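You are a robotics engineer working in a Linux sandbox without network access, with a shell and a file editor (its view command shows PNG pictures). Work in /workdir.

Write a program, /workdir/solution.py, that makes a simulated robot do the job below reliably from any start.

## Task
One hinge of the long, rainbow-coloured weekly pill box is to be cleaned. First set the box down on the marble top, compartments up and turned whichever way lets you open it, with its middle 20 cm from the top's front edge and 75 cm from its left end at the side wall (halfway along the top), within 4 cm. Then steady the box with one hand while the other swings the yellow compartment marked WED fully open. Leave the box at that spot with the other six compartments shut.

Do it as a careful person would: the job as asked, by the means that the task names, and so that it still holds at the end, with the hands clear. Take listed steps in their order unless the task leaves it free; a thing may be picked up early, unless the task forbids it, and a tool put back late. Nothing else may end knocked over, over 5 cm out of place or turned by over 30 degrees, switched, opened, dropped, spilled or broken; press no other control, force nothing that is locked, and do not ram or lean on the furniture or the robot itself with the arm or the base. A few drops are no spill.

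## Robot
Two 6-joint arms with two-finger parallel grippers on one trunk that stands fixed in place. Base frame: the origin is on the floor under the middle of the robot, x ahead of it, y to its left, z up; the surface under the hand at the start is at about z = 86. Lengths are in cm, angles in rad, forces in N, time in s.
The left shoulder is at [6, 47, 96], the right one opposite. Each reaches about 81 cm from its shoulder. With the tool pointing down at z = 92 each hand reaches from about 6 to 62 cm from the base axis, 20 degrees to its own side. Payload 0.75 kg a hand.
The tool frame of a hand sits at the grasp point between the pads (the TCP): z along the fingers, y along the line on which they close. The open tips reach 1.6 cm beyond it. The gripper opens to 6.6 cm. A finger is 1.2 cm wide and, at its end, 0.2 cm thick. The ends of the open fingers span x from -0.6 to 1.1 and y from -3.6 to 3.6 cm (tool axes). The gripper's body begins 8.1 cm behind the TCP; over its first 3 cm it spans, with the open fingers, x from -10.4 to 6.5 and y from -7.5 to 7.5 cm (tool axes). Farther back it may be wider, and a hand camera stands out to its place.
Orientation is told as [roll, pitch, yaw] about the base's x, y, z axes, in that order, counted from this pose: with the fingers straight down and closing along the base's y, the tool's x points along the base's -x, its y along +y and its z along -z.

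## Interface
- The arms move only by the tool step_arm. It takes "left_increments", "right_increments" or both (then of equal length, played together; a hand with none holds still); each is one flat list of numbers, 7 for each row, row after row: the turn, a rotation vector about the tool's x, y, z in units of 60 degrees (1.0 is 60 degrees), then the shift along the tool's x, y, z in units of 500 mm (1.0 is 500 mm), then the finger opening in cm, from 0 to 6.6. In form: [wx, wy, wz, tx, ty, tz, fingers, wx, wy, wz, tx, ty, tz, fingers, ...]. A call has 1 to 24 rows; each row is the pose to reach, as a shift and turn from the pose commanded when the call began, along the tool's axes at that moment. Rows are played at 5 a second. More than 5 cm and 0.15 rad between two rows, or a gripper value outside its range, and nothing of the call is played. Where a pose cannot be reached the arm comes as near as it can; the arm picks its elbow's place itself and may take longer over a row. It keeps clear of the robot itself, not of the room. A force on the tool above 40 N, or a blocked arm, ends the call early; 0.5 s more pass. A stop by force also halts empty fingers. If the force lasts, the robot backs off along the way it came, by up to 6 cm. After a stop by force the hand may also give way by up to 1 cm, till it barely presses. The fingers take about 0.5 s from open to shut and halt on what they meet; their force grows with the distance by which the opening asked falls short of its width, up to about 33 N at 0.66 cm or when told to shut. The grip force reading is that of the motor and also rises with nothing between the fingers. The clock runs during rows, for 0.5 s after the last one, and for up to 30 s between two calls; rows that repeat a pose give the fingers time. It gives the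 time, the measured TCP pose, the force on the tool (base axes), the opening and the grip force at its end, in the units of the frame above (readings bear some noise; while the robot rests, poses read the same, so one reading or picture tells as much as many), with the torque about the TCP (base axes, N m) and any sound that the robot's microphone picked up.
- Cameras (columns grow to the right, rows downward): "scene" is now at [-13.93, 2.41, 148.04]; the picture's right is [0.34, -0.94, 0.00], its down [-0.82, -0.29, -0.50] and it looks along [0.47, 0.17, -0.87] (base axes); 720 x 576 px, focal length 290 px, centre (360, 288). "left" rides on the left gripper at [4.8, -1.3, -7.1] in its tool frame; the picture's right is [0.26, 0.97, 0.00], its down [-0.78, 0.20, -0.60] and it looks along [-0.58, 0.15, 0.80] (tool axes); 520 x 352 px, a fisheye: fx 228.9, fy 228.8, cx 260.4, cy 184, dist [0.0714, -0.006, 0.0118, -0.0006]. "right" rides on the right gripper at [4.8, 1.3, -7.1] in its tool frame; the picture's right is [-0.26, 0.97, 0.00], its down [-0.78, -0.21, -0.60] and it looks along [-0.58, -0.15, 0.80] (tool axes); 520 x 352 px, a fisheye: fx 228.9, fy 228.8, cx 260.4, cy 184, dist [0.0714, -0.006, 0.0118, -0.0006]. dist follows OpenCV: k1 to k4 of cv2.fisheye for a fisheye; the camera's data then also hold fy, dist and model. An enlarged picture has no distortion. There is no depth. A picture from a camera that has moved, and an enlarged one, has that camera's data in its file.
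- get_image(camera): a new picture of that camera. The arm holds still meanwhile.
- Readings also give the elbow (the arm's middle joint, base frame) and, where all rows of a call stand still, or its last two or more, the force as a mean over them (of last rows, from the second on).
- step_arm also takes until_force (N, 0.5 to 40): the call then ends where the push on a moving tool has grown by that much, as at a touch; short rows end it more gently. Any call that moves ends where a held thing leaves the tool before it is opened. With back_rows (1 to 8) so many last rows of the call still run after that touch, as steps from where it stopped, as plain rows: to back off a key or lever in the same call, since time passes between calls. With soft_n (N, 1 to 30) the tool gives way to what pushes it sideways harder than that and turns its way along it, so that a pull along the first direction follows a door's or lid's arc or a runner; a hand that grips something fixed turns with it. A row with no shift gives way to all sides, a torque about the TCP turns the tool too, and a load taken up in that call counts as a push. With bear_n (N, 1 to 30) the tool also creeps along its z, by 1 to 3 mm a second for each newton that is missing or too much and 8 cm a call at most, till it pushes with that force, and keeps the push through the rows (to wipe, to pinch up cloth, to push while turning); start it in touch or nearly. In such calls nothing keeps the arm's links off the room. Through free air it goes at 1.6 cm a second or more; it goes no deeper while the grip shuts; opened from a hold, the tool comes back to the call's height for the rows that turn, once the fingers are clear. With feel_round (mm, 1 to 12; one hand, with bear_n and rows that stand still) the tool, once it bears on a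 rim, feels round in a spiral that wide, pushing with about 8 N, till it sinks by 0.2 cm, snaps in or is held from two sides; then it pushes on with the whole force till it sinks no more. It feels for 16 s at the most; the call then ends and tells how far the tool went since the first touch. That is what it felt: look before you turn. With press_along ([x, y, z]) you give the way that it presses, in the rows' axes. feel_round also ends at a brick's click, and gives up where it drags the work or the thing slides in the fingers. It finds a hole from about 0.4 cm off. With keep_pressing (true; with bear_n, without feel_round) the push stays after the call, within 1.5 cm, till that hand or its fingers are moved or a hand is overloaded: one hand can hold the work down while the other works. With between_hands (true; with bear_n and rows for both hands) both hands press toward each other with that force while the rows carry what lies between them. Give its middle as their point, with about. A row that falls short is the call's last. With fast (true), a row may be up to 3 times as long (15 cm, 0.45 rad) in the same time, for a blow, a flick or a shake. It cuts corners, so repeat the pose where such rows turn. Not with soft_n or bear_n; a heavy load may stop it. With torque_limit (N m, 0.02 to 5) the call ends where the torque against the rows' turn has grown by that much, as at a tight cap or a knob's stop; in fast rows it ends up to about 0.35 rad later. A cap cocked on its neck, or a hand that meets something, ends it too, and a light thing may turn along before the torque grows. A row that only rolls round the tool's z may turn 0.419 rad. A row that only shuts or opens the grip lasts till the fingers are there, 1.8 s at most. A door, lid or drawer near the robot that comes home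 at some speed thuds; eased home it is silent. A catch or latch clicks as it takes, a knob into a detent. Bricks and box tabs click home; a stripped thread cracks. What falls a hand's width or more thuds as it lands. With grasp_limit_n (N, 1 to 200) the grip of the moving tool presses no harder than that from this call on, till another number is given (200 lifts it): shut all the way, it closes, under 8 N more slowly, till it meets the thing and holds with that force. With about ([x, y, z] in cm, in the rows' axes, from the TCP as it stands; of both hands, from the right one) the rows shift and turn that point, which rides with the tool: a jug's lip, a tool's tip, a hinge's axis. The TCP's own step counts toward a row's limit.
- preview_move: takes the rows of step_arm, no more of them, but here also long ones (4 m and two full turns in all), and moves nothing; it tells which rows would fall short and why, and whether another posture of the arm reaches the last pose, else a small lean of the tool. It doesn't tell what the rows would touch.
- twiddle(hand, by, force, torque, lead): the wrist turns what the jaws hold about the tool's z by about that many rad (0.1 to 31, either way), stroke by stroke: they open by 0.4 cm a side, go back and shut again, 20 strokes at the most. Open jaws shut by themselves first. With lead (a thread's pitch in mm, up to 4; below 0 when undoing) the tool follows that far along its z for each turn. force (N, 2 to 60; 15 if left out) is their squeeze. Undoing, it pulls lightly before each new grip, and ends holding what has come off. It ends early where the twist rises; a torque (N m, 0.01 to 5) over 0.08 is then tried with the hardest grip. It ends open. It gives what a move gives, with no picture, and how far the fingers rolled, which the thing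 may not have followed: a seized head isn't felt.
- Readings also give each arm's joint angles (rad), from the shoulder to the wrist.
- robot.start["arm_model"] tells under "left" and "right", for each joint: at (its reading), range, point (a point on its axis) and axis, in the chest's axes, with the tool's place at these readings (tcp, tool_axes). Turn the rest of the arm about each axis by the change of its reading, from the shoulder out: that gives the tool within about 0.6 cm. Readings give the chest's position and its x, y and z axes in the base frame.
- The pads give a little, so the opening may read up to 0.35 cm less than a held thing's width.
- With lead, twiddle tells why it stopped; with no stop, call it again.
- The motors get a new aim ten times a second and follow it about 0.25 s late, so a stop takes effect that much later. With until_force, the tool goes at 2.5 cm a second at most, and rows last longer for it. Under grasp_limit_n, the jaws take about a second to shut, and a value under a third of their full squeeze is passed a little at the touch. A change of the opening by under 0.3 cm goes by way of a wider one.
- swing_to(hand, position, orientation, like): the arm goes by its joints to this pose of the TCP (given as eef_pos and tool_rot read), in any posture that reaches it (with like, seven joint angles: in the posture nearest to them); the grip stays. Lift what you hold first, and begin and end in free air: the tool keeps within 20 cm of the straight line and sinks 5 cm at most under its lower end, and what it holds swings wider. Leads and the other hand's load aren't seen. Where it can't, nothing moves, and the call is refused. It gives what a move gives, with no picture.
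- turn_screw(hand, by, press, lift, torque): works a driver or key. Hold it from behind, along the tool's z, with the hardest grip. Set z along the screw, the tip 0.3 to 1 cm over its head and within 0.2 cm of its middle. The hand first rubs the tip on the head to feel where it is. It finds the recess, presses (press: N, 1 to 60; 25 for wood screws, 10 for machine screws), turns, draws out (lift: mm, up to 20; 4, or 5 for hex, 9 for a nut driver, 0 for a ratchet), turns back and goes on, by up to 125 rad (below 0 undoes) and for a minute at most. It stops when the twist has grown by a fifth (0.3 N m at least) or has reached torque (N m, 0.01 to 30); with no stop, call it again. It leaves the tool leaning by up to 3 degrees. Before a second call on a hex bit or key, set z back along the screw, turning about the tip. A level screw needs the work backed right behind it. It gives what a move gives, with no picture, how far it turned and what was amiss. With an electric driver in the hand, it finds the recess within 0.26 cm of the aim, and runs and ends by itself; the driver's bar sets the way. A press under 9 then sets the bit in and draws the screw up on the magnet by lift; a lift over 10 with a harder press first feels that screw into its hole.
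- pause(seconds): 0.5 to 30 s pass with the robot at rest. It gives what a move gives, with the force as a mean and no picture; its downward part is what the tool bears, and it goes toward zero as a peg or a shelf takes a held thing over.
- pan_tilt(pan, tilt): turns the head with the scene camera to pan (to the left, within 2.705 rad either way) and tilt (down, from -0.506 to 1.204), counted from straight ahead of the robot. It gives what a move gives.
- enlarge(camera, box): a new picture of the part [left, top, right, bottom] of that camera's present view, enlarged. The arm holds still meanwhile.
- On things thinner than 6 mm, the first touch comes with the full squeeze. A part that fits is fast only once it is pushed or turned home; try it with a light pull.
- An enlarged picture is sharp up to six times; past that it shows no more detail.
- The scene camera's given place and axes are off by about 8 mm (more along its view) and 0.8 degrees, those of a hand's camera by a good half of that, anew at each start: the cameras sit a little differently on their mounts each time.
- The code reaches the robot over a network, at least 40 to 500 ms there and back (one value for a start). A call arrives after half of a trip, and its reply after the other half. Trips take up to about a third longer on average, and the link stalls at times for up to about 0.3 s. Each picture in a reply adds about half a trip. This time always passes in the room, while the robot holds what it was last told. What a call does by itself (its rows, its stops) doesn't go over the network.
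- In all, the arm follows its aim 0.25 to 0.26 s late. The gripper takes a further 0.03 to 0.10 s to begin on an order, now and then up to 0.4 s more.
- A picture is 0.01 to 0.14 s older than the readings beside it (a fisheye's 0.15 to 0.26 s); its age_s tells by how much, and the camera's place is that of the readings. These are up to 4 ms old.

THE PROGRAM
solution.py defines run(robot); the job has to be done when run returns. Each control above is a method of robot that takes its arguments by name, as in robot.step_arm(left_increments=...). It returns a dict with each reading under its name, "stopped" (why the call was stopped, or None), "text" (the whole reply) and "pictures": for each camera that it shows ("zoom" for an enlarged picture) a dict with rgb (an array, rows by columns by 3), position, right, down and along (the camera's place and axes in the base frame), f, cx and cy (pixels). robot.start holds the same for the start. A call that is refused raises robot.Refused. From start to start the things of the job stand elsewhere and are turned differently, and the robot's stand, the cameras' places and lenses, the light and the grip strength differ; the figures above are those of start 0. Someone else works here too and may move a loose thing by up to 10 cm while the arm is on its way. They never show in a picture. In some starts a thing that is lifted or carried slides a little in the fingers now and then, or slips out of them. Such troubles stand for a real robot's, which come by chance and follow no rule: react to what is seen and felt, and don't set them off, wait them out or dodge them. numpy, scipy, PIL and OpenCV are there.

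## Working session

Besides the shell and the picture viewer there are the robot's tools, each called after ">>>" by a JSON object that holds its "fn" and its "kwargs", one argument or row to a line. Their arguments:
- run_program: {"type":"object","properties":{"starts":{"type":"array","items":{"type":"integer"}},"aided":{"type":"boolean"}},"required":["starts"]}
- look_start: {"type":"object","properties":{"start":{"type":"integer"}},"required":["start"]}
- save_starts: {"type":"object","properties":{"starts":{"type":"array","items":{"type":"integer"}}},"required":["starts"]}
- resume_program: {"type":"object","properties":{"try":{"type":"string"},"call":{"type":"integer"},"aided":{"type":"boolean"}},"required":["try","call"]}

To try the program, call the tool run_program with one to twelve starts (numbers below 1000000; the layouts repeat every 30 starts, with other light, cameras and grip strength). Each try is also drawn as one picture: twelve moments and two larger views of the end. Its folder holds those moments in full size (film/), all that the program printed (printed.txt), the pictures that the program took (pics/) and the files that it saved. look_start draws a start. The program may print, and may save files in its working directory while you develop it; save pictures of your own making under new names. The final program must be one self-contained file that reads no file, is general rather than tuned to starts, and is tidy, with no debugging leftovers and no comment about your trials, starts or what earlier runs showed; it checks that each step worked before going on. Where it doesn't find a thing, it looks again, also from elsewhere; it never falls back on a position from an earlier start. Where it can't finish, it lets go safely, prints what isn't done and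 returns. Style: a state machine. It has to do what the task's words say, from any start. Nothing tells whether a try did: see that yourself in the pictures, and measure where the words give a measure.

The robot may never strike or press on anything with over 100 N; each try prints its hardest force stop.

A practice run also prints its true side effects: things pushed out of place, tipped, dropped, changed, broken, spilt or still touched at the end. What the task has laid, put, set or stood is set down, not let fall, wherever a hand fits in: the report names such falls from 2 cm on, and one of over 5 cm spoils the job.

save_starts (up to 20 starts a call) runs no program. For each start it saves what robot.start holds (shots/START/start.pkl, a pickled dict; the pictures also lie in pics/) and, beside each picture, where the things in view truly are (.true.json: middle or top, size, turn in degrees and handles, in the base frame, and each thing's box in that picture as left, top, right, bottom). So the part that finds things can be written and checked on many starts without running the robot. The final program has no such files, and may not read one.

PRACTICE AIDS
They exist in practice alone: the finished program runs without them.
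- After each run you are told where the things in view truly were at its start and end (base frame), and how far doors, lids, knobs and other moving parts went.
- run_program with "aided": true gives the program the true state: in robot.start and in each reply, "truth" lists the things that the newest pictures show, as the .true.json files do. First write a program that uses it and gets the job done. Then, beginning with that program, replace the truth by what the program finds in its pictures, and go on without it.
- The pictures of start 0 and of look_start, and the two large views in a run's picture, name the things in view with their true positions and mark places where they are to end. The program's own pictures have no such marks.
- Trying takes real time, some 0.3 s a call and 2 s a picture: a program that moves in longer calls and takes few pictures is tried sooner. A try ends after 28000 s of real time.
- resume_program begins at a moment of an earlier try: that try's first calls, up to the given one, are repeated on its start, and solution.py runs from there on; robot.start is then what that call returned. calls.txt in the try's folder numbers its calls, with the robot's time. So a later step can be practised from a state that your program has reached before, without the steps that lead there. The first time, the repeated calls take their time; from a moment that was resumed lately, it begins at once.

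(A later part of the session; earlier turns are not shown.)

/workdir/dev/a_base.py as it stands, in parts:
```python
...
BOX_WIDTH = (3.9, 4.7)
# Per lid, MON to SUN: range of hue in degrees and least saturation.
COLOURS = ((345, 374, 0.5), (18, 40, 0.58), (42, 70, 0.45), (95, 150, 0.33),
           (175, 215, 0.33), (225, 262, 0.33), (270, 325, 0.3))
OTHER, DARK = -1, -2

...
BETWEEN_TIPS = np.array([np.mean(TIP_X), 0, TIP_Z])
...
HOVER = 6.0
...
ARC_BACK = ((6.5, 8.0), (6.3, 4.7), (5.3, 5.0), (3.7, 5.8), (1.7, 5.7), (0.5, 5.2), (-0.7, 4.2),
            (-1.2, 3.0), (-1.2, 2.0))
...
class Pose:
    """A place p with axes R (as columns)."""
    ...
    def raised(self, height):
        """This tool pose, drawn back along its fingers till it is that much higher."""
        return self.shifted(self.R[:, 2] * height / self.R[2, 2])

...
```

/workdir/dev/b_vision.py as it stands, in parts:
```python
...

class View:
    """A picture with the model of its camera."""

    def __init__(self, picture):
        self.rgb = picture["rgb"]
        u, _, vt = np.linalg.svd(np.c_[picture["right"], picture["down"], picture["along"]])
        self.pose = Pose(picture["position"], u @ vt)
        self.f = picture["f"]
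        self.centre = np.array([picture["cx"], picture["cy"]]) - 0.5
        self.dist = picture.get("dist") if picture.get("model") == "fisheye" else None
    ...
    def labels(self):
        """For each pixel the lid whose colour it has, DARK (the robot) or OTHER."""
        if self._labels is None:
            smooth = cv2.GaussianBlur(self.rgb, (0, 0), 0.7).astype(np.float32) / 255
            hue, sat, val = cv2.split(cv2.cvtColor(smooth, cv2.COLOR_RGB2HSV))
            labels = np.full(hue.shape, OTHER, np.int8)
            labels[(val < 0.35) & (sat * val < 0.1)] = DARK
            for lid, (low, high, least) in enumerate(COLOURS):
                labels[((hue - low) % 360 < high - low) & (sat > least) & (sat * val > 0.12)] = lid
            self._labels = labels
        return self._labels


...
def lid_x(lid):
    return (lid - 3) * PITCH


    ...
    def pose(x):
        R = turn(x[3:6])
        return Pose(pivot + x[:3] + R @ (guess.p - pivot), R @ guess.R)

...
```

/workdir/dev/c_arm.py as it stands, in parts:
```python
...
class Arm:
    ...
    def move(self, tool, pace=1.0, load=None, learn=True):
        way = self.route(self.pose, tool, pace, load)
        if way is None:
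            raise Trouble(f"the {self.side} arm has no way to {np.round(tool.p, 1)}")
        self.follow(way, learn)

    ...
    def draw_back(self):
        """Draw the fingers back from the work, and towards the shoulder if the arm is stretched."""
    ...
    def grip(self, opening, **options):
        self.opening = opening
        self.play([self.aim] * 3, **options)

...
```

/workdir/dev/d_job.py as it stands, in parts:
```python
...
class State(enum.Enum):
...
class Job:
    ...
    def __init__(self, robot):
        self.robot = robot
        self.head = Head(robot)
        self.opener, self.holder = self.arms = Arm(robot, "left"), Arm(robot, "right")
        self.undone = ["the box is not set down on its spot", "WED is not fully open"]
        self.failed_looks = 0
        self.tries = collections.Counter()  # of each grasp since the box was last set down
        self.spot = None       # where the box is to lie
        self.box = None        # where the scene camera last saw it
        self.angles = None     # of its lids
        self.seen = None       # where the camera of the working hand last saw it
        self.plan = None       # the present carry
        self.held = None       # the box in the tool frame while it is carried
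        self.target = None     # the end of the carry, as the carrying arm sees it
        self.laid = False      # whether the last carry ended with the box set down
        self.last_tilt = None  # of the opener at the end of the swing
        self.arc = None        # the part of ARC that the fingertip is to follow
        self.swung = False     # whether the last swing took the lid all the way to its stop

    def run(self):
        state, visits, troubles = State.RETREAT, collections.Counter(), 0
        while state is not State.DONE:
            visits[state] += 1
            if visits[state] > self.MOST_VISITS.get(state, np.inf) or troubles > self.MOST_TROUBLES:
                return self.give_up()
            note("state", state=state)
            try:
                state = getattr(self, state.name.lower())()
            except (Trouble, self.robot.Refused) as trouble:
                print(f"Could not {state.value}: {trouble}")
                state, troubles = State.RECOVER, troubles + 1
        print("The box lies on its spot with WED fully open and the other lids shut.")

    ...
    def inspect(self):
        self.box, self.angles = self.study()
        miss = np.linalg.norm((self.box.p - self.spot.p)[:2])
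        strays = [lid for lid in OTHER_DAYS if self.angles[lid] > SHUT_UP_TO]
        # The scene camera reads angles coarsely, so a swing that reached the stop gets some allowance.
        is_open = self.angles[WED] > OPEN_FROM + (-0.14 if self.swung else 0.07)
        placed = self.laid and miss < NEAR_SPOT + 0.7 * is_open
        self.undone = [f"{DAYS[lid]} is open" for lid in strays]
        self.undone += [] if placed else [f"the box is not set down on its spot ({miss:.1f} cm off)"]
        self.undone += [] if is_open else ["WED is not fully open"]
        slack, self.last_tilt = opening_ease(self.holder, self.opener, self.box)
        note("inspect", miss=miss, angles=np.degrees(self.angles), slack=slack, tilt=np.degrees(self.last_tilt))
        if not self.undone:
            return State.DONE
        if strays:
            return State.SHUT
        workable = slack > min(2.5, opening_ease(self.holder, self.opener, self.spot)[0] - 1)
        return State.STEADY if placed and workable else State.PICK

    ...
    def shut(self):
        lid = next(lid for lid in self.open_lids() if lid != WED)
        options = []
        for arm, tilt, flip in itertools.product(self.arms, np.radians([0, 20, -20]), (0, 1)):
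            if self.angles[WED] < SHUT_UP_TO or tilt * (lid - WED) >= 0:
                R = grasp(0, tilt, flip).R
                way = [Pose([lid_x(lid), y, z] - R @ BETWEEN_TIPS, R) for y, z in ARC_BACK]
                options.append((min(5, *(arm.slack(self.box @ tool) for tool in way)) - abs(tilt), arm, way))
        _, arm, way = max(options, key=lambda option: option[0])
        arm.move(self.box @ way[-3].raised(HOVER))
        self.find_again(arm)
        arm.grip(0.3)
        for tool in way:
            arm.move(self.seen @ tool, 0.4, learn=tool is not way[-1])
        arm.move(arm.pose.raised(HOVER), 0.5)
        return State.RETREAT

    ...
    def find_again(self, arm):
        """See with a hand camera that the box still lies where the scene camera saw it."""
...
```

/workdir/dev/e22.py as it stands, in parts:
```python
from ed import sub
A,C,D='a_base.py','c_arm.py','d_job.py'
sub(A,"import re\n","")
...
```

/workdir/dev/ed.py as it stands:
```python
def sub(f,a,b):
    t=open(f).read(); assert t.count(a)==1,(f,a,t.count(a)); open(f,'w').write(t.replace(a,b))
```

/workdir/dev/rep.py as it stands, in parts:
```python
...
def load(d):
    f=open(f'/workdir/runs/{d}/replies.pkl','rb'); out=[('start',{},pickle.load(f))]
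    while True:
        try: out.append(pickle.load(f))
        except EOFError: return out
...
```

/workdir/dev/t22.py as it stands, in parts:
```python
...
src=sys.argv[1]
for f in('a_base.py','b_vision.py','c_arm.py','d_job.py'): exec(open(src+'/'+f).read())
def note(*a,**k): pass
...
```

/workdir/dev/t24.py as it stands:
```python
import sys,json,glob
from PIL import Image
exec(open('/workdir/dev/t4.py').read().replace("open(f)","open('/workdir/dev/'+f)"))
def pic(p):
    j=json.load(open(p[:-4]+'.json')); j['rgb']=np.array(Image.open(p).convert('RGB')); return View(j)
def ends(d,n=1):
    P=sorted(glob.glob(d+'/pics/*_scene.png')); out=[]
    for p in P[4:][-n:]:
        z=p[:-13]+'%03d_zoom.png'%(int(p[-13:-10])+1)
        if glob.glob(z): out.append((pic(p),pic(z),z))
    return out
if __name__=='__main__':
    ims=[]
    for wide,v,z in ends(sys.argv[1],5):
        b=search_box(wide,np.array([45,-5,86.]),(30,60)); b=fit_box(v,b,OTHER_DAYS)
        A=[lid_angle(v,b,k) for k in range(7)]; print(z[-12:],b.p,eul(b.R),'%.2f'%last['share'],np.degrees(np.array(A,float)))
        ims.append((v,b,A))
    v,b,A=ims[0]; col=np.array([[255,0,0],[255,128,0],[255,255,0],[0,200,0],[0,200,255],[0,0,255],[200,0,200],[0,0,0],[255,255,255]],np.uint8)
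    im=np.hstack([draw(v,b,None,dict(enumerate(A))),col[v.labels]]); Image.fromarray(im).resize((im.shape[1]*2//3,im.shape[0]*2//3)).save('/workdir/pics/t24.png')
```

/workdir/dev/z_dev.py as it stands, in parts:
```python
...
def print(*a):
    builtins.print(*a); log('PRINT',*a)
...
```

```bash
cd /workdir/dev; mkdir -p ../dev_bak_v3; cp a_base.py b_vision.py c_arm.py d_job.py ../dev_bak_v3/; cat > e23.py <<'E'
from ed import sub
A,B,D='a_base.py','b_vision.py','d_job.py'
sub(A,'''# Per lid, MON to SUN: range of hue in degrees and least saturation.
COLOURS = ((345, 374, 0.5), (18, 40, 0.58), (42, 70, 0.45), (95, 150, 0.33),
           (175, 215, 0.33), (225, 262, 0.33), (270, 325, 0.3))
''','')
sub(B,'''class View:
''','''def lid_colours(vivid_hues):
    """Per lid, MON to SUN: range of hue in degrees and least saturation.

    The light shifts orange and yellow, so they are parted where the picture's hues are sparsest.
    """
    parting = min(range(37, 50), key=lambda hue: np.exp(-np.abs(vivid_hues - hue) / 2).sum())
    return ((345, 374, 0.5), (18, parting - 1, 0.58), (parting + 1, 70, 0.42), (95, 150, 0.33),
            (175, 215, 0.33), (225, 262, 0.33), (270, 325, 0.3))


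class View:
''')
sub(B,"enumerate(COLOURS)","enumerate(lid_colours(hue[(sat > 0.5) & (sat * val > 0.2)]))")
sub(D,'''        state, visits, troubles = State.RETREAT, collections.Counter(), 0
        while state is not State.DONE:
            visits[state] += 1
            if visits[state] > self.MOST_VISITS''','''        state, troubles = State.RETREAT, 0
        while state is not State.DONE:
            self.visits[state] += 1
            if self.visits[state] > self.MOST_VISITS''')
sub(D,'''        self.failed_looks = 0
''','''        self.failed_looks = 0
        self.visits = collections.Counter()  # of each state
''')
sub(D,"        self.tries = collections.Counter()  # of each","        self.tries = collections.Counter()   # of each")
sub(D,'''        if strays:
            return State.SHUT
''','''        if strays and (self.visits[State.SHUT] < 3 or placed and is_open):
            return State.SHUT
''')
sub(D,'''                way = [Pose([lid_x(lid), y, z] - R @ BETWEEN_TIPS, R) for y, z in ARC_BACK]
''','''                way = [Pose([lid_x(lid), y, z] - R @ BETWEEN_TIPS, R) for y, z in ARC_BACK]
                way.insert(0, way[-2].raised(HOVER))
''')
sub(D,'''        arm.move(self.box @ way[-3].raised(HOVER))
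        self.find_again(arm)
        arm.grip(0.3)
        for tool in way:
            arm.move(self.seen @ tool, 0.4, learn=tool is not way[-1])
        arm.move(arm.pose.raised(HOVER), 0.5)
''','''        arm.move(self.box @ way[0])
        self.find_again(arm)
        arm.grip(0.3)
        for tool in way[1:]:
            arm.move(self.seen @ tool, 0.4, learn=tool is not way[-1])
        arm.draw_back()
''')
E
python e23.py; cat > t26.py <<'E'
import sys,json,glob,multiprocessing as mp,numpy as np
from PIL import Image
def ns(src):
    g={'note':lambda *a,**k:g['last'].update(k),'last':{}}
    for f in('a_base.py','b_vision.py'): exec(open(src+'/'+f).read(),g)
    return g
G=[ns('/workdir/dev_bak_v3'),ns('/workdir/dev')]
def one(p):
    j=json.load(open(p[:-4]+'.json')); j['rgb']=np.array(Image.open(p).convert('RGB')); V=[g['View'](j) for g in G]
    n=[[int((v.labels==k).sum()) for k in(1,2)] for v in V]; a,b=V[0].labels,V[1].labels
    return p[14:],n,int(((a==1)&(b==2)).sum()),int(((a==2)&(b==1)).sum()),j['position'][2]>130
P=[p for r in('019','020','022','029','030') for p in glob.glob(f'/workdir/runs/{r}_start*/pics/*_zoom.png')]
with mp.Pool(6) as pool: R=pool.map(one,P,20)
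print(len(R))
for name,key in(('orange lost',lambda r:(r[1][0][0]-r[1][1][0])/(r[1][0][0]+500)),('yellow lost',lambda r:(r[1][0][1]-r[1][1][1])/(r[1][0][1]+500)),('orange gained',lambda r:(r[1][1][0]-r[1][0][0])/(r[1][1][0]+500)),('yellow gained',lambda r:(r[1][1][1]-r[1][0][1])/(r[1][1][1]+500))):
    print(name)
    for r in sorted(R,key=key)[::-1][:4]: print('  ',r,'%.2f'%key(r))
E
python t26.py; python t24.py ../runs/030_start4424
```

```text
1590
orange lost
   ('030_start4519/pics/093_zoom.png', [[1757, 7602], [533, 9770]], 819, 0, False) 0.54
   ('030_start4519/pics/077_zoom.png', [[1410, 7600], [733, 9428]], 464, 0, False) 0.35
   ('030_start4902/pics/080_zoom.png', [[310, 1443], [174, 2055]], 120, 0, False) 0.17
   ('030_start4902/pics/082_zoom.png', [[304, 1392], [183, 1981]], 106, 0, False) 0.15
yellow lost
   ('030_start4112/pics/092_zoom.png', [[4315, 4612], [9087, 30]], 0, 4577, True) 0.90
   ('030_start4112/pics/042_zoom.png', [[4625, 3051], [7699, 42]], 0, 2904, True) 0.85
   ('019_start25/pics/029_zoom.png', [[1106, 3010], [6746, 400]], 0, 2232, False) 0.74
   ('029_start3969/pics/071_zoom.png', [[564, 2370], [3341, 238]], 0, 1738, False) 0.74
orange gained
   ('019_start25/pics/029_zoom.png', [[1106, 3010], [6746, 400]], 0, 2232, False) 0.78
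   ('029_start3969/pics/071_zoom.png', [[564, 2370], [3341, 238]], 0, 1738, False) 0.72
   ('030_start4424/pics/119_zoom.png', [[990, 5467], [2875, 5433]], 0, 30, True) 0.56
   ('030_start4424/pics/096_zoom.png', [[1250, 5849], [3381, 5787]], 0, 51, True) 0.55
yellow gained
   ('022_start2010/pics/098_zoom.png', [[828, 2533], [779, 5190]], 40, 0, False) 0.47
   ('022_start2010/pics/096_zoom.png', [[2029, 4481], [1954, 6725]], 58, 0, False) 0.31
   ('022_start2010/pics/101_zoom.png', [[331, 2052], [301, 3163]], 20, 0, False) 0.30
   ('030_start4206/pics/092_zoom.png', [[899, 3631], [866, 5337]], 27, 0, False) 0.29
106_zoom.png [ 46.88 -10.36  83.86] [  -0.5   -0.7 -127.2] 0.91 [  0.5   2.  125.    0.5   0.5   0.5   0.5]
111_zoom.png [ 46.89 -10.36  83.86] [  -0.5   -0.7 -127.2] 0.91 [  0.5   2.  125.    0.5   0.5   0.5   0.5]
116_zoom.png [ 46.92 -10.36  83.82] [  -0.5   -0.7 -127.2] 0.91 [  0.5   2.  125.    0.5   0.5   0.5   0.5]
119_zoom.png [ 47.19 -10.3   84.04] [   0.1   -0.7 -127.1] 0.92 [  2.    2.  126.5   0.5   0.5   0.5   0.5]
122_zoom.png [ 46.34 -10.17  83.62] [  -0.6   -0.5 -127.2] 0.91 [  0.5   2.  125.    0.5   0.5   0.5   0.5]
```

```bash
cd /workdir; md5sum solution.py dev/final_v3.py; wc -l solution.py; diff -r dev_bak_v3 dev | grep -v '^Only' | head -150
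```

```text
38bc413a5517fa072b39cd67c9504d20  solution.py
38bc413a5517fa072b39cd67c9504d20  dev/final_v3.py
1056 solution.py
diff -r dev_bak_v3/a_base.py dev/a_base.py
40,42d39
< # Per lid, MON to SUN: range of hue in degrees and least saturation.
< COLOURS = ((345, 374, 0.5), (18, 40, 0.58), (42, 70, 0.45), (95, 150, 0.33),
<            (175, 215, 0.33), (225, 262, 0.33), (270, 325, 0.3))
diff -r dev_bak_v3/b_vision.py dev/b_vision.py
3a4,13
> def lid_colours(vivid_hues):
>     """Per lid, MON to SUN: range of hue in degrees and least saturation.
> 
>     The light shifts orange and yellow, so they are parted where the picture's hues are sparsest.
>     """
>     parting = min(range(37, 50), key=lambda hue: np.exp(-np.abs(vivid_hues - hue) / 2).sum())
>     return ((345, 374, 0.5), (18, parting - 1, 0.58), (parting + 1, 70, 0.42), (95, 150, 0.33),
>             (175, 215, 0.33), (225, 262, 0.33), (270, 325, 0.3))
> 
> 
49c59
<             for lid, (low, high, least) in enumerate(COLOURS):
---
>             for lid, (low, high, least) in enumerate(lid_colours(hue[(sat > 0.5) & (sat * val > 0.2)])):
diff -r dev_bak_v3/d_job.py dev/d_job.py
124c124,125
<         self.tries = collections.Counter()  # of each grasp since the box was last set down
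---
>         self.visits = collections.Counter()  # of each state
>         self.tries = collections.Counter()   # of each grasp since the box was last set down
138c139
<         state, visits, troubles = State.RETREAT, collections.Counter(), 0
---
>         state, troubles = State.RETREAT, 0
140,141c141,142
<             visits[state] += 1
<             if visits[state] > self.MOST_VISITS.get(state, np.inf) or troubles > self.MOST_TROUBLES:
---
>             self.visits[state] += 1
>             if self.visits[state] > self.MOST_VISITS.get(state, np.inf) or troubles > self.MOST_TROUBLES:
203c204
<         if strays:
---
>         if strays and (self.visits[State.SHUT] < 3 or placed and is_open):
289a291
>                 way.insert(0, way[-2].raised(HOVER))
292c294
<         arm.move(self.box @ way[-3].raised(HOVER))
---
>         arm.move(self.box @ way[0])
295c297
<         for tool in way:
---
>         for tool in way[1:]:
297c299
<         arm.move(arm.pose.raised(HOVER), 0.5)
---
>         arm.draw_back()
```

```bash
cd /workdir; sed -n 1,620p solution.py
```

```text
"""Set the weekly pill box down on its spot on the marble top and open WED.

Lengths are in cm, angles in rad.  The box frame has its origin under the
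middle of the box, x towards SUN, y towards the hinges and z up.
"""
import collections
import enum
import functools
import itertools

import cv2
import numpy as np
from scipy.ndimage import map_coordinates
from scipy.spatial.transform import Rotation

UP = np.array([0.0, 0.0, 1.0])
TOOL_DOWN = np.diag([-1.0, 1.0, -1.0])

# The task.
TOP_Z = 86.0
TOP_LENGTH = 150.0
TOP_THICKNESS = 2.0
FROM_FRONT = 20.0
FROM_LEFT = 75.0
DAYS = ("MON", "TUE", "WED", "THU", "FRI", "SAT", "SUN")
WED = 2
OTHER_DAYS = (0, 1, 3, 4, 5, 6)
NEAR_SPOT = 2.0
OPEN_FROM = np.radians(119)
SHUT_UP_TO = np.radians(9)

# The pill box.
PITCH = 2.6
LID_TOP = 2.4
HINGE = np.array([0.0, 2.1, 2.3])
LID = ((-1.2, 1.2), (-2.08, 2.08), (2.2, 2.4))
TAB = ((-0.69, 0.69), (-2.44, -1.9), (2.23, 2.37))
BOX = ((-9.2, 9.2), (-2.5, 2.1), (0.0, 2.4))
BOX_WIDTH = (3.9, 4.7)
# Per lid, MON to SUN: range of hue in degrees and least saturation.
COLOURS = ((345, 374, 0.5), (18, 40, 0.58), (42, 70, 0.45), (95, 150, 0.33),
           (175, 215, 0.33), (225, 262, 0.33), (270, 325, 0.3))
OTHER, DARK = -1, -2

# The gripper.
WIDE = 6.6
EMPTY_UP_TO = 0.6
TIP_X = (-0.15, 0.83)
TIP_Z = 1.65
BETWEEN_TIPS = np.array([np.mean(TIP_X), 0, TIP_Z])
LOWER_TIP = BETWEEN_TIPS + [0, WIDE / 2, 0]

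# The moves.
HOVER = 6.0
LIFT = 2.5
ASTRAY = 2.5
# By how much a command must at first lead each joint that turns forwards, and backwards.
LEADS = ((0.003, 0.008, 0.008, 0.008, 0.006, 0.008), (-0.003, -0.036, -0.006, -0.008, -0.008, -0.008))
PARKS = ((27, 27, 106), (32, 36, 110), (24, 20, 110))
# The fingertip's way (y, z in the box frame): up the front wall, under the tab and round the hinge.
BEFORE_ARC = (-6.0, 7.0)
ARC = ((-1.9, 1.4), (-1.9, 2.7), (-1.6, 3.5), (-0.7, 4.4), (0.7, 4.9), (2.1, 5.0), (3.1, 4.9), (3.8, 4.8))
# The shut fingertips' way: down behind an open lid, over with it and onto its catch.
ARC_BACK = ((6.5, 8.0), (6.3, 4.7), (5.3, 5.0), (3.7, 5.8), (1.7, 5.7), (0.5, 5.2), (-0.7, 4.2),
            (-1.2, 3.0), (-1.2, 2.0))


# ---------------------------------------------------------------- geometry

def turn(vector):
    return Rotation.from_rotvec(np.asarray(vector, float)).as_matrix()


def turn_vector(matrix):
    return Rotation.from_matrix(matrix).as_rotvec()


def heading(angle):
    return np.array([np.cos(angle), np.sin(angle), 0.0])


def wrap(angle):
    return (angle + np.pi) % (2 * np.pi) - np.pi


def corners(ranges):
    return np.array(list(itertools.product(*ranges)), float)


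class Pose:
    """A place p with axes R (as columns)."""

    def __init__(self, p, R):
        self.p = np.asarray(p, float)
        self.R = np.asarray(R, float)

    def __matmul__(self, other):
        return Pose(self(other.p), self.R @ other.R)

    def __call__(self, points):
        return np.asarray(points, float) @ self.R.T + self.p

    def inverse(self):
        return Pose(-self.p @ self.R, self.R.T)

    def shifted(self, by):
        return Pose(self.p + by, self.R)

    def raised(self, height):
        """This tool pose, drawn back along its fingers till it is that much higher."""
        return self.shifted(self.R[:, 2] * height / self.R[2, 2])

    @property
    def yaw(self):
        return np.arctan2(self.R[1, 0], self.R[0, 0])

    @property
    def lean(self):
        return np.arccos(np.clip(self.R[2, 2], -1, 1))


def nudge(x):
    """The pose given by a shift and a rotation vector."""
    return Pose(x[:3], turn(x[3:6]))


def lying(xy, yaw):
    """A level pose on the top."""
    return Pose([xy[0], xy[1], TOP_Z], turn(UP * yaw))


def level_hit(eye, points, z):
    """Where the rays from an eye through points meet the level plane at z."""
    rays = points - eye
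    return eye + rays * (z - eye[2]) / rays[..., 2:]


def robust_fit(residuals, x, steps, scales, spreads, noise):
    """Gauss-Newton with Cauchy weights of shrinking scale.

    steps are the finite differences; spreads hold x near zero, weighed against
    residuals whose scatter is noise times the scale.
    """
    x = np.array(x, float)
    prior = 1 / np.asarray(spreads, float) ** 2
    for scale in scales:
        r = residuals(x)
        J = np.stack([(residuals(x + d) - r) / s for d, s in zip(np.diag(steps), steps)], 1)
        w = 1 / (1 + (r / scale) ** 2) / (noise * scale) ** 2
        x -= np.linalg.solve(J.T @ (J * w[:, None]) + np.diag(prior), J.T @ (w * r) + prior * x)
    return x


# ------------------------------------------------------------------ vision

class View:
    """A picture with the model of its camera."""

    def __init__(self, picture):
        self.rgb = picture["rgb"]
        u, _, vt = np.linalg.svd(np.c_[picture["right"], picture["down"], picture["along"]])
        self.pose = Pose(picture["position"], u @ vt)
        self.f = picture["f"]
        self.centre = np.array([picture["cx"], picture["cy"]]) - 0.5
        self.dist = picture.get("dist") if picture.get("model") == "fisheye" else None
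        self._labels = None

    def pixels(self, points):
        d = (np.asarray(points, float) - self.pose.p) @ self.pose.R
        if self.dist is None:
            return self.centre + self.f * d[..., :2] / np.maximum(d[..., 2:], 0.01)
        r = np.hypot(d[..., 0], d[..., 1]) + 1e-9
        a = np.arctan2(r, d[..., 2])
        a = a * np.polyval([*self.dist[::-1], 1.0], a * a)
        return self.centre + d[..., :2] * (self.f * a / r)[..., None]

    def sample(self, image, points, outside):
        """The values of an image of this view at a grid of points."""
        uv = self.pixels(points).astype(np.float32)
        return cv2.remap(image, uv[..., 0], uv[..., 1], cv2.INTER_NEAREST, borderValue=outside)

    def depth(self, point):
        return (point - self.pose.p) @ self.pose.R[:, 2]

    def window(self, points, margin):
        """The part of the picture round these points, for enlarge."""
        uv = self.pixels(points)
        size = self.rgb.shape[1::-1]
        low = np.clip(uv.min(0) - margin, 0, np.subtract(size, 40))
        high = np.clip(uv.max(0) + margin, low + 40, size)
        return [int(v) for v in (*low, *high)]

    @property
    def labels(self):
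        """For each pixel the lid whose colour it has, DARK (the robot) or OTHER."""
        if self._labels is None:
            smooth = cv2.GaussianBlur(self.rgb, (0, 0), 0.7).astype(np.float32) / 255
            hue, sat, val = cv2.split(cv2.cvtColor(smooth, cv2.COLOR_RGB2HSV))
            labels = np.full(hue.shape, OTHER, np.int8)
            labels[(val < 0.35) & (sat * val < 0.1)] = DARK
            for lid, (low, high, least) in enumerate(COLOURS):
                labels[((hue - low) % 360 < high - low) & (sat > least) & (sat * val > 0.12)] = lid
            self._labels = labels
        return self._labels


def find_edge(view, frame, across, along, slants, pattern, least):
    """The ends of the straight edge that best shows a pattern of brightness across it, or None.

    The edge runs along the frame's y; the pattern gives weights by distance along its x.
    """
    cell = 0.2
    shade = np.log(cv2.GaussianBlur(view.rgb.astype(np.float32).mean(2), (0, 0), 0.7) + 5)
    xs, ys = np.arange(*across, cell), np.linspace(*along, 40)
    best, ends = least, None
    for slant in np.radians(slants):
        grid = frame(np.stack(np.broadcast_arrays(xs[:, None] + np.tan(slant) * (ys - ys.mean()), ys, 0), -1))
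        plan = view.sample(shade, grid, np.nan)
        match = sum(weight * np.roll(plan, -round(gap / cell), 0) for gap, weight in pattern)
        score = np.sort(np.nan_to_num(match), 1)[10:-10, 5:-10].mean(1)
        if score.max() > best:
            best, ends = score.max(), grid[score.argmax() + 10, [0, -1]]
    return ends


def top_edges(view):
    """Those of the marble top's front edge and two ends that the view shows."""
    step = ((-0.8, -1), (-0.4, -1), (0.4, 1), (0.8, 1))
    crease = ((-1.6, 1), (-0.2, -1), (0.2, -1), (1.6, 1))
    underside = Pose(UP * (TOP_Z - TOP_THICKNESS), np.eye(3))
    front = find_edge(view, underside, (12, 50), (-55, 45), np.arange(-15, 15, 0.2), step, 1.5)
    if front is None:
        return {}
    sideways = lying(front.mean(0), np.arctan2(*(front[1] - front[0])[1::-1]))
    slants = np.arange(-3, 3.1, 0.25)
    edges = {"front": front,
             "right": find_edge(view, sideways, (-105, -50), (-25, -3), slants, step, 1.0),
             "left": find_edge(view, sideways, (50, 105), (-22, -3), slants, crease, 0.22)}
    return {name: ends for name, ends in edges.items() if ends is not None}


def fit_top(views):
    """The pose of the top's front left corner and the scene camera's error on its mount, or None."""
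    seen = [(view, name, ends) for view in views for name, ends in top_edges(view).items()]
    means = {name: ends.mean(0) for _, name, ends in seen}
    if len(means) < 3:
        return None
    first = np.array([means["front"][0], means["left"][1]])
    lines = {"front": (0, 0), "left": (1, 0), "right": (1, -TOP_LENGTH)}

    def corner(x):
        return lying(first + x[6:8], x[8])

    def residuals(x):
        parts = []
        for view, name, ends in seen:
            eye = view.pose @ nudge(x)
            points = level_hit(eye.p, eye(view.pose.inverse()(ends)), ends[0, 2])
            axis, place = lines[name]
            parts.append(corner(x).inverse()(points)[:, axis] - place)
        return np.concatenate(parts)

    x = robust_fit(residuals, np.zeros(9), [0.01] * 3 + [0.001] * 3 + [0.01, 0.01, 0.001],
                   (8, 4, 2, 1, 0.5, 0.5, 0.5), [0.6, 0.6, 1] + [0.012] * 3 + [50, 50, 1], 0.4)
    agreed = np.abs(residuals(x)).reshape(-1, 2).max(1) < 0.8
    if len({name for (_, name, _), good in zip(seen, agreed) if good}) < 3:
        return None
    return corner(x), nudge(x)


def lid_x(lid):
    return (lid - 3) * PITCH


def search_box(view, middle, reach):
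    """The flat box pose whose row of colours best matches the picture, or None."""
    cell = 0.3
    xs = np.arange(middle[0] - reach[0], middle[0] + reach[0], cell)
    ys = np.arange(middle[1] - reach[1], middle[1] + reach[1], cell)
    grid = np.stack(np.broadcast_arrays(xs[:, None], ys[None, :], TOP_Z + LID_TOP), -1)
    plan = view.sample(view.labels.astype(np.int16), grid, OTHER)
    border = int(9 / cell)
    maps = [np.pad(np.sqrt(cv2.GaussianBlur((plan == lid).astype(np.float32), (0, 0), 0.9 / cell)),
                   border) for lid in range(7)]
    best, box = 2.3, None
    for yaw in np.radians(np.arange(0, 360, 4)):
        score = 0
        for lid in range(7):
            i, j = np.round(lid_x(lid) * heading(yaw)[:2] / cell).astype(int) + border
            score = score + maps[lid][i:i + len(xs), j:j + len(ys)]
        i, j = np.unravel_index(score.argmax(), score.shape)
        if score[i, j] > best:
            best, box = score[i, j], lying((xs[i], ys[j]), yaw)
    return box


def lid_solids(lid, angle=0.0):
    """The corners of a lid and of its tab in the box frame."""
    solids = np.array([corners(LID), corners(TAB)])
    if angle:
        solids = (solids - HINGE) @ turn([-angle, 0, 0]).T + HINGE
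    return solids + [lid_x(lid), 0, 0]


def hull_distance(vertices, pixels):
    """Signed distance of pixels from the convex hull of vertices, negative inside."""
    a = vertices[cv2.convexHull(vertices.astype(np.float32), returnPoints=False)[:, 0]]
    edge = np.roll(a, -1, 0) - a
    normal = np.c_[edge[:, 1], -edge[:, 0]] / (np.linalg.norm(edge, axis=1)[:, None] + 1e-9)
    return (pixels @ normal.T - (a * normal).sum(1)).max(1)


def lid_distance(view, box, lid, pixels, angle=0.0):
    plate, tab = view.pixels(box(lid_solids(lid, angle)))
    return np.minimum(hull_distance(plate, pixels), hull_distance(tab, pixels))


def lid_outlines(view, box, lids):
    """Per lid: its outline's pixels, without lettering and hidden stretches, and pixels per cm."""
    hidden = np.pad(view.labels == DARK, 1, constant_values=True).astype(np.uint8)
    hidden = cv2.dilate(hidden, np.ones((7, 7), np.uint8))[1:-1, 1:-1] > 0
    outlines = {}
    for lid in lids:
        depth = view.depth(box([lid_x(lid), 0, LID_TOP]))
        if depth < 2.5:
            continue
        per_cm = view.f / depth
        mask = cv2.morphologyEx((view.labels == lid).astype(np.uint8), cv2.MORPH_OPEN, np.ones((3, 3)))
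        found = [contour[:, 0] for contour in cv2.findContours(mask, cv2.RETR_EXTERNAL, cv2.CHAIN_APPROX_NONE)[0]
                 if cv2.contourArea(contour) > 0.15 * per_cm ** 2
                 and lid_distance(view, box, lid, contour.mean(0))[0] < 2.0 * per_cm]
        if not found:
            continue
        uv = np.concatenate(found)
        uv = uv[(hull_distance(uv, uv) > -0.25 * per_cm) & ~hidden[uv[:, 1], uv[:, 0]]]
        uv = uv[::max(1, round(per_cm / 10))]
        if len(uv) > 15:
            outlines[lid] = uv.astype(float), per_cm
    return outlines


def fit_box(view, guess, lids=range(7)):
    """The box pose that lays the shut lids on their outlines in a pinhole view, or None."""
    outlines = lid_outlines(view, guess, lids)
    if len(outlines) < 3:
        return None
    pivot = guess([lid_x(np.mean(list(outlines))), 0, LID_TOP])

    def pose(x):
        R = turn(x[3:6])
        return Pose(pivot + x[:3] + R @ (guess.p - pivot), R @ guess.R)

    def residuals(x):
        box = pose(x)
        eye = box.inverse()(view.pose.p)
        parts = []
        for lid, (uv, per_cm) in outlines.items():
            d = lid_distance(view, box, lid, uv)
            side = eye[0] - lid_x(lid)
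            nearer = lid + int(np.sign(side))
            if abs(side) > PITCH / 2 and nearer in lids:
                d = np.maximum(d, -lid_distance(view, box, nearer, uv))
            parts.append((d + 0.8 + x[6]) / per_cm)
        return np.concatenate(parts)

    best, box = 0.55, None
    for widest in (0.5, 0.1, 1.5):
        x = robust_fit(residuals, np.zeros(7), [0.005] * 3 + [0.001] * 3 + [0.1],
                       np.maximum(0.03, widest * 0.8 ** np.arange(22)), [2, 2, 2, 0.15, 0.15, 0.2, 0.3], 1.5)
        share = np.mean(np.abs(residuals(x)) < 0.06)
        if share > best:
            best, box = share, pose(x)
        if best > 0.85:
            break
    return box


def lid_angle(view, box, lid):
    """The angle at which a lid best covers the pixels of its colour, or None if it does not show."""
    colour = (view.labels == lid).astype(np.uint8)
    for contour in cv2.findContours(colour, cv2.RETR_EXTERNAL, cv2.CHAIN_APPROX_SIMPLE)[0]:
        cv2.fillPoly(colour, [contour], 1)
    weights = np.where(colour, 1.0, np.where(view.labels == DARK, 0.0, -0.5))
    angles = np.radians(np.arange(-4, 136, 1.5))
    scores = []
    for angle in angles:
        cover = np.zeros_like(colour)
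        for solid in view.pixels(box(lid_solids(lid, angle))):
            hull = cv2.convexHull(np.clip(solid * 16, -1e5, 1e5).astype(np.int32))
            cv2.fillConvexPoly(cover, hull, 1, shift=4)
        scores.append(weights[cover > 0].sum())
    area = max(scores) * (view.depth(box([lid_x(lid), 0, LID_TOP])) / view.f) ** 2
    return angles[np.argmax(scores)] if area > 0.4 else None


def finger_outline():
    """Points on the edges of the open fingertips that outline them in the hand camera."""
    back = np.linspace(0.15, 3, 8)[:, None]
    across = np.linspace(*TIP_X, 7)[1:-1, None]
    one = np.r_[[TIP_X[0], WIDE / 2, TIP_Z] + back * [-0.36, 0.09, -1],
                [TIP_X[1], WIDE / 2 + 0.15, TIP_Z] + back * [0.21, 0.43, -1],
                [0, WIDE / 2, TIP_Z] + across * [1, 0, 0]]
    return np.r_[one, one * [1, -1, 1]]


def fit_fingers(view, tool):
    """By how much the open fingertips appear shifted in the tool frame, or None."""
    dark = (cv2.GaussianBlur(view.rgb, (0, 0), 1).max(2) < 115).astype(np.uint8)
    field = cv2.distanceTransform(1 - dark, cv2.DIST_L2, 5) - cv2.distanceTransform(dark, cv2.DIST_L2, 5)
    outline = finger_outline()

    def gaps(points):
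        uv = view.pixels(tool(points))
        return map_coordinates(field, [uv[..., 1], uv[..., 0]], order=1, mode="nearest") * 10 / view.f

    def residuals(x):
        return gaps(nudge(x)(outline))

    shifts = corners([np.arange(-1.65, 1.66, 0.15)] * 3)
    shift = shifts[np.minimum(np.abs(gaps(outline + shifts[:, None])), 0.25).sum(1).argmin()]
    x = robust_fit(residuals, [*shift, 0, 0, 0], [0.03] * 3 + [0.01] * 3,
                   [0.1] * 3 + [0.05] * 3 + [0.03] * 5, [2] * 3 + [0.008] * 3, 1.0)
    share = np.mean(np.abs(residuals(x)) < 0.08)
    return nudge(x)(BETWEEN_TIPS) - BETWEEN_TIPS if share > 0.6 else None


# ------------------------------------------------------------------- robot

class Trouble(Exception):
    """A step did not work."""


def split_tilt(R):
    """A tool orientation as a level tilt vector and a turn about the vertical."""
    axis = np.cross(-UP, R[:, 2])
    tilt = axis / (np.linalg.norm(axis) + 1e-12) * np.arccos(np.clip(-R[2, 2], -1, 1))
    level = turn(-tilt) @ R @ TOOL_DOWN
    return tilt, np.arctan2(level[1, 0], level[0, 0])


class Head:
    """The scene camera."""

    def __init__(self, robot):
        self.robot = robot
        self.mount_error = nudge(np.zeros(6))

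    def _view(self, picture):
        view = View(picture)
        view.pose = view.pose @ self.mount_error
        return view

    def view(self, pan, tilt):
        self.robot.pan_tilt(pan=pan, tilt=tilt)
        return self._view(self.robot.get_image(camera="scene")["pictures"]["scene"])

    def enlarged(self, window):
        return self._view(self.robot.enlarge(camera="scene", box=window)["pictures"]["zoom"])


class Arm:
    """One arm with its gripper and hand camera."""

    def __init__(self, robot, side):
        self.robot, self.side = robot, side
        self._read(robot.start)
        self.aim = self.rest = self.pose
        self.opening = WIDE
        model = robot.start["arm_model"][side]
        shoulder, elbow, wrist = (np.array(model["point"][i]) for i in (1, 3, 5))
        self.shoulder = shoulder + robot.start["chest position"]
        self.links = np.linalg.norm([elbow - shoulder, wrist - elbow, model["tcp"] - wrist], axis=1)
        self.roll_limit = model["range"][6][1]
        self.lens = View(robot.start["pictures"][side])
        self.mount = self.pose.inverse() @ self.lens.pose
        self.true_mount = self.mount
        self.calibrated = False
        self.leads = np.array(LEADS)

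    def _read(self, reply):
        angles = Rotation.from_euler("xyz", reply[self.side + "_tool_rot"])
        self.pose = Pose(reply[self.side + "_eef_pos"], angles.as_matrix() @ TOOL_DOWN)
        self.width = reply[self.side + "_gripper_width"]

    def _check(self, reply):
        if reply["stopped"] or "out of reach" in reply["text"]:
            self.aim = self.pose
            raise Trouble(f"the {self.side} arm: {reply['stopped'] or 'out of reach'}")

    def joints(self, tool):
        """Waist, shoulder, elbow, forearm roll, wrist bend and wrist roll for a tool pose."""
        upper, fore, hand = self.links
        y, z = tool.R[:, 1], tool.R[:, 2]
        d = tool.p - hand * z - self.shoulder
        far = np.linalg.norm(d)
        waist, rise = np.arctan2(d[1], d[0]), np.arcsin(d[2] / far)
        first = rise + np.arccos(np.clip((upper ** 2 + far ** 2 - fore ** 2) / (2 * upper * far), -1, 1))
        second = rise - np.arccos(np.clip((fore ** 2 + far ** 2 - upper ** 2) / (2 * fore * far), -1, 1))
        along, side, over = (turn(UP * waist) @ turn([0, -second, 0])).T
        forearm = np.arctan2(z @ side, -z @ over)
        axis = side * np.cos(forearm) + over * np.sin(forearm)
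        return np.array([waist, -first, first - second, forearm, np.arccos(np.clip(z @ along, -1, 1)),
                         np.arctan2(y @ np.cross(z, axis), y @ axis)])

    def tool(self, joints):
        """The tool pose for these joint angles."""
        p, R = self.shoulder, np.eye(3)
        for angle, axis, link in zip(joints, (2, 1, 1, 0, 1, 0), (0, *self.links[:2], 0, self.links[2], 0)):
            R = R @ turn(angle * np.eye(3)[axis])
            p = p + link * R[:, 0]
        return Pose(p, R @ turn([0, np.pi / 2, 0]))

    def slack(self, tool):
        """The reach to spare at a tool pose, or less where the wrist nears a limit (1 for 0.05 rad)."""
        upper, fore, hand = self.links
        spare = upper + fore - np.linalg.norm(tool.p - hand * tool.R[:, 2] - self.shoulder)
        if spare < 0:
            return spare
        forearm, bend, roll = self.joints(tool)[3:]
        wrist = min(2.2 - abs(forearm), bend - 0.08, 2.1 - bend, self.roll_limit - 0.03 - abs(roll))
        return min(spare, wrist / 0.05)

    def route(self, start, end, pace=1.0, load=None, least=0.3):
        """Tool poses on a straight way from start to end with at least that slack, or None.

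        A load, given by its pose in the tool frame, goes straight instead and stays level.
        """
        pivot = nudge(np.zeros(6)) if load is None else load @ Pose(np.zeros(3), TOOL_DOWN)
        start, end = start @ pivot, end @ pivot
        (tilt0, yaw0), (tilt1, yaw1) = split_tilt(start.R), split_tilt(end.R)
        short = wrap(yaw1 - yaw0)
        for swing in (short, short - np.copysign(2 * np.pi, short)):
            count = max(np.linalg.norm(end.p - start.p) / 2.0,
                        (abs(swing) + np.linalg.norm(tilt1 - tilt0)) / 0.1)
            way = [Pose(start.p + s * (end.p - start.p),
                        turn(tilt0 + s * (tilt1 - tilt0)) @ turn(UP * (yaw0 + s * swing)) @ TOOL_DOWN)
                   @ pivot.inverse() for s in np.linspace(0, 1, int(count / pace) + 2)]
            rolls = [self.joints(tool)[5] for tool in way]
            if np.abs(np.diff(rolls)).max() < 1.5 and all(self.slack(tool) > least for tool in way[1:]):
                return way[1:]
        return None

    def play(self, aims, **options):
        """Command these poses in turn."""
        even, last = [], self.aim
        for aim in aims:
            step = last.inverse() @ aim
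            spin = turn_vector(step.R)
            count = int(max(np.linalg.norm(step.p) / 4.8, np.linalg.norm(spin) / 0.145)) + 1
            even += [last @ Pose(step.p * k / count, turn(spin * k / count)) for k in range(1, count + 1)]
            last = aim
        for first in range(0, len(even), 24):
            part = even[first:first + 24]
            rows = []
            for aim in part:
                step = self.aim.inverse() @ aim
                rows += [*turn_vector(step.R) / (np.pi / 3), *step.p / 50, self.opening]
            reply = self.robot.step_arm(**{self.side + "_increments": [float(v) for v in rows]}, **options)
            self._read(reply)
            self.aim = part[-1]
            self._check(reply)

    def friction(self, tool):
        """The joints' friction at a tool pose, relative to that with the arm stretched."""
        return np.array([1, np.linalg.norm((tool.p - self.shoulder)[:2]) / 60, 1, 1, 1, 1])

    def follow(self, way, learn):
        """Take the measured pose along these poses.

        Friction makes each joint trail its command, so the command leads it by
        what that joint last trailed by when it turned the same way.
        """
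        last = self.joints(self.pose)
        lead = self.joints(self.aim) - last
        run, aims = np.zeros(6), []
        for tool in way:
            joints = self.joints(tool)
            step = joints - last
            moving = np.abs(step) > 0.001
            run = np.where(moving & (run * step < 0), step, run + step * moving)
            lead = np.where(moving, np.where(step > 0, *self.leads) * self.friction(tool), lead)
            if not aims:
                aims.append(self.tool(last + lead))
            aims.append(self.tool(joints + lead))
            last = joints
        self.play(aims + aims[-1:])
        if learn and np.linalg.norm(self.pose.p - way[-1].p) > ASTRAY:
            self.aim = self.tool(self.joints(self.pose) + lead)
            raise Trouble(f"the {self.side} arm did not get to {np.round(way[-1].p, 1)}")
        trail = np.clip((self.joints(self.aim) - self.joints(self.pose)) / self.friction(self.pose), -0.08, 0.08)
        for leads, sign in zip(self.leads, (1, -1)):
            fresh = learn & (run * sign > 0.004)
            leads[fresh] += 0.7 * (trail - leads)[fresh]

    def move(self, tool, pace=1.0, load=None, learn=True):
        way = self.route(self.pose, tool, pace, load)
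        if way is None:
            raise Trouble(f"the {self.side} arm has no way to {np.round(tool.p, 1)}")
        self.follow(way, learn)

    def settle(self, tool, within=0.35, pace=0.35):
        """Move to a pose and make up for what is then missing."""
        for _ in range(3):
            self.move(tool, pace)
            if np.linalg.norm(tool.p - self.pose.p) < within:
                break

    def draw_back(self):
        """Draw the fingers back from the work, and towards the shoulder if the arm is stretched."""
        inward = (self.shoulder - self.pose.p) / np.linalg.norm(self.shoulder - self.pose.p)
        backs = [self.pose.shifted(by * inward - HOVER * self.pose.R[:, 2]) for by in (0, 1, 2, 3)]
        back = next((back for back in backs if self.slack(back) > 1.5), backs[-1])
        if way := self.route(self.pose, back, 0.5):
            self.follow(way, True)
        else:
            self.play([back])

    def park(self, place):
        """Open the fingers, draw them back from the work and go to a place on the arm's own side."""
        if self.opening < WIDE:
```

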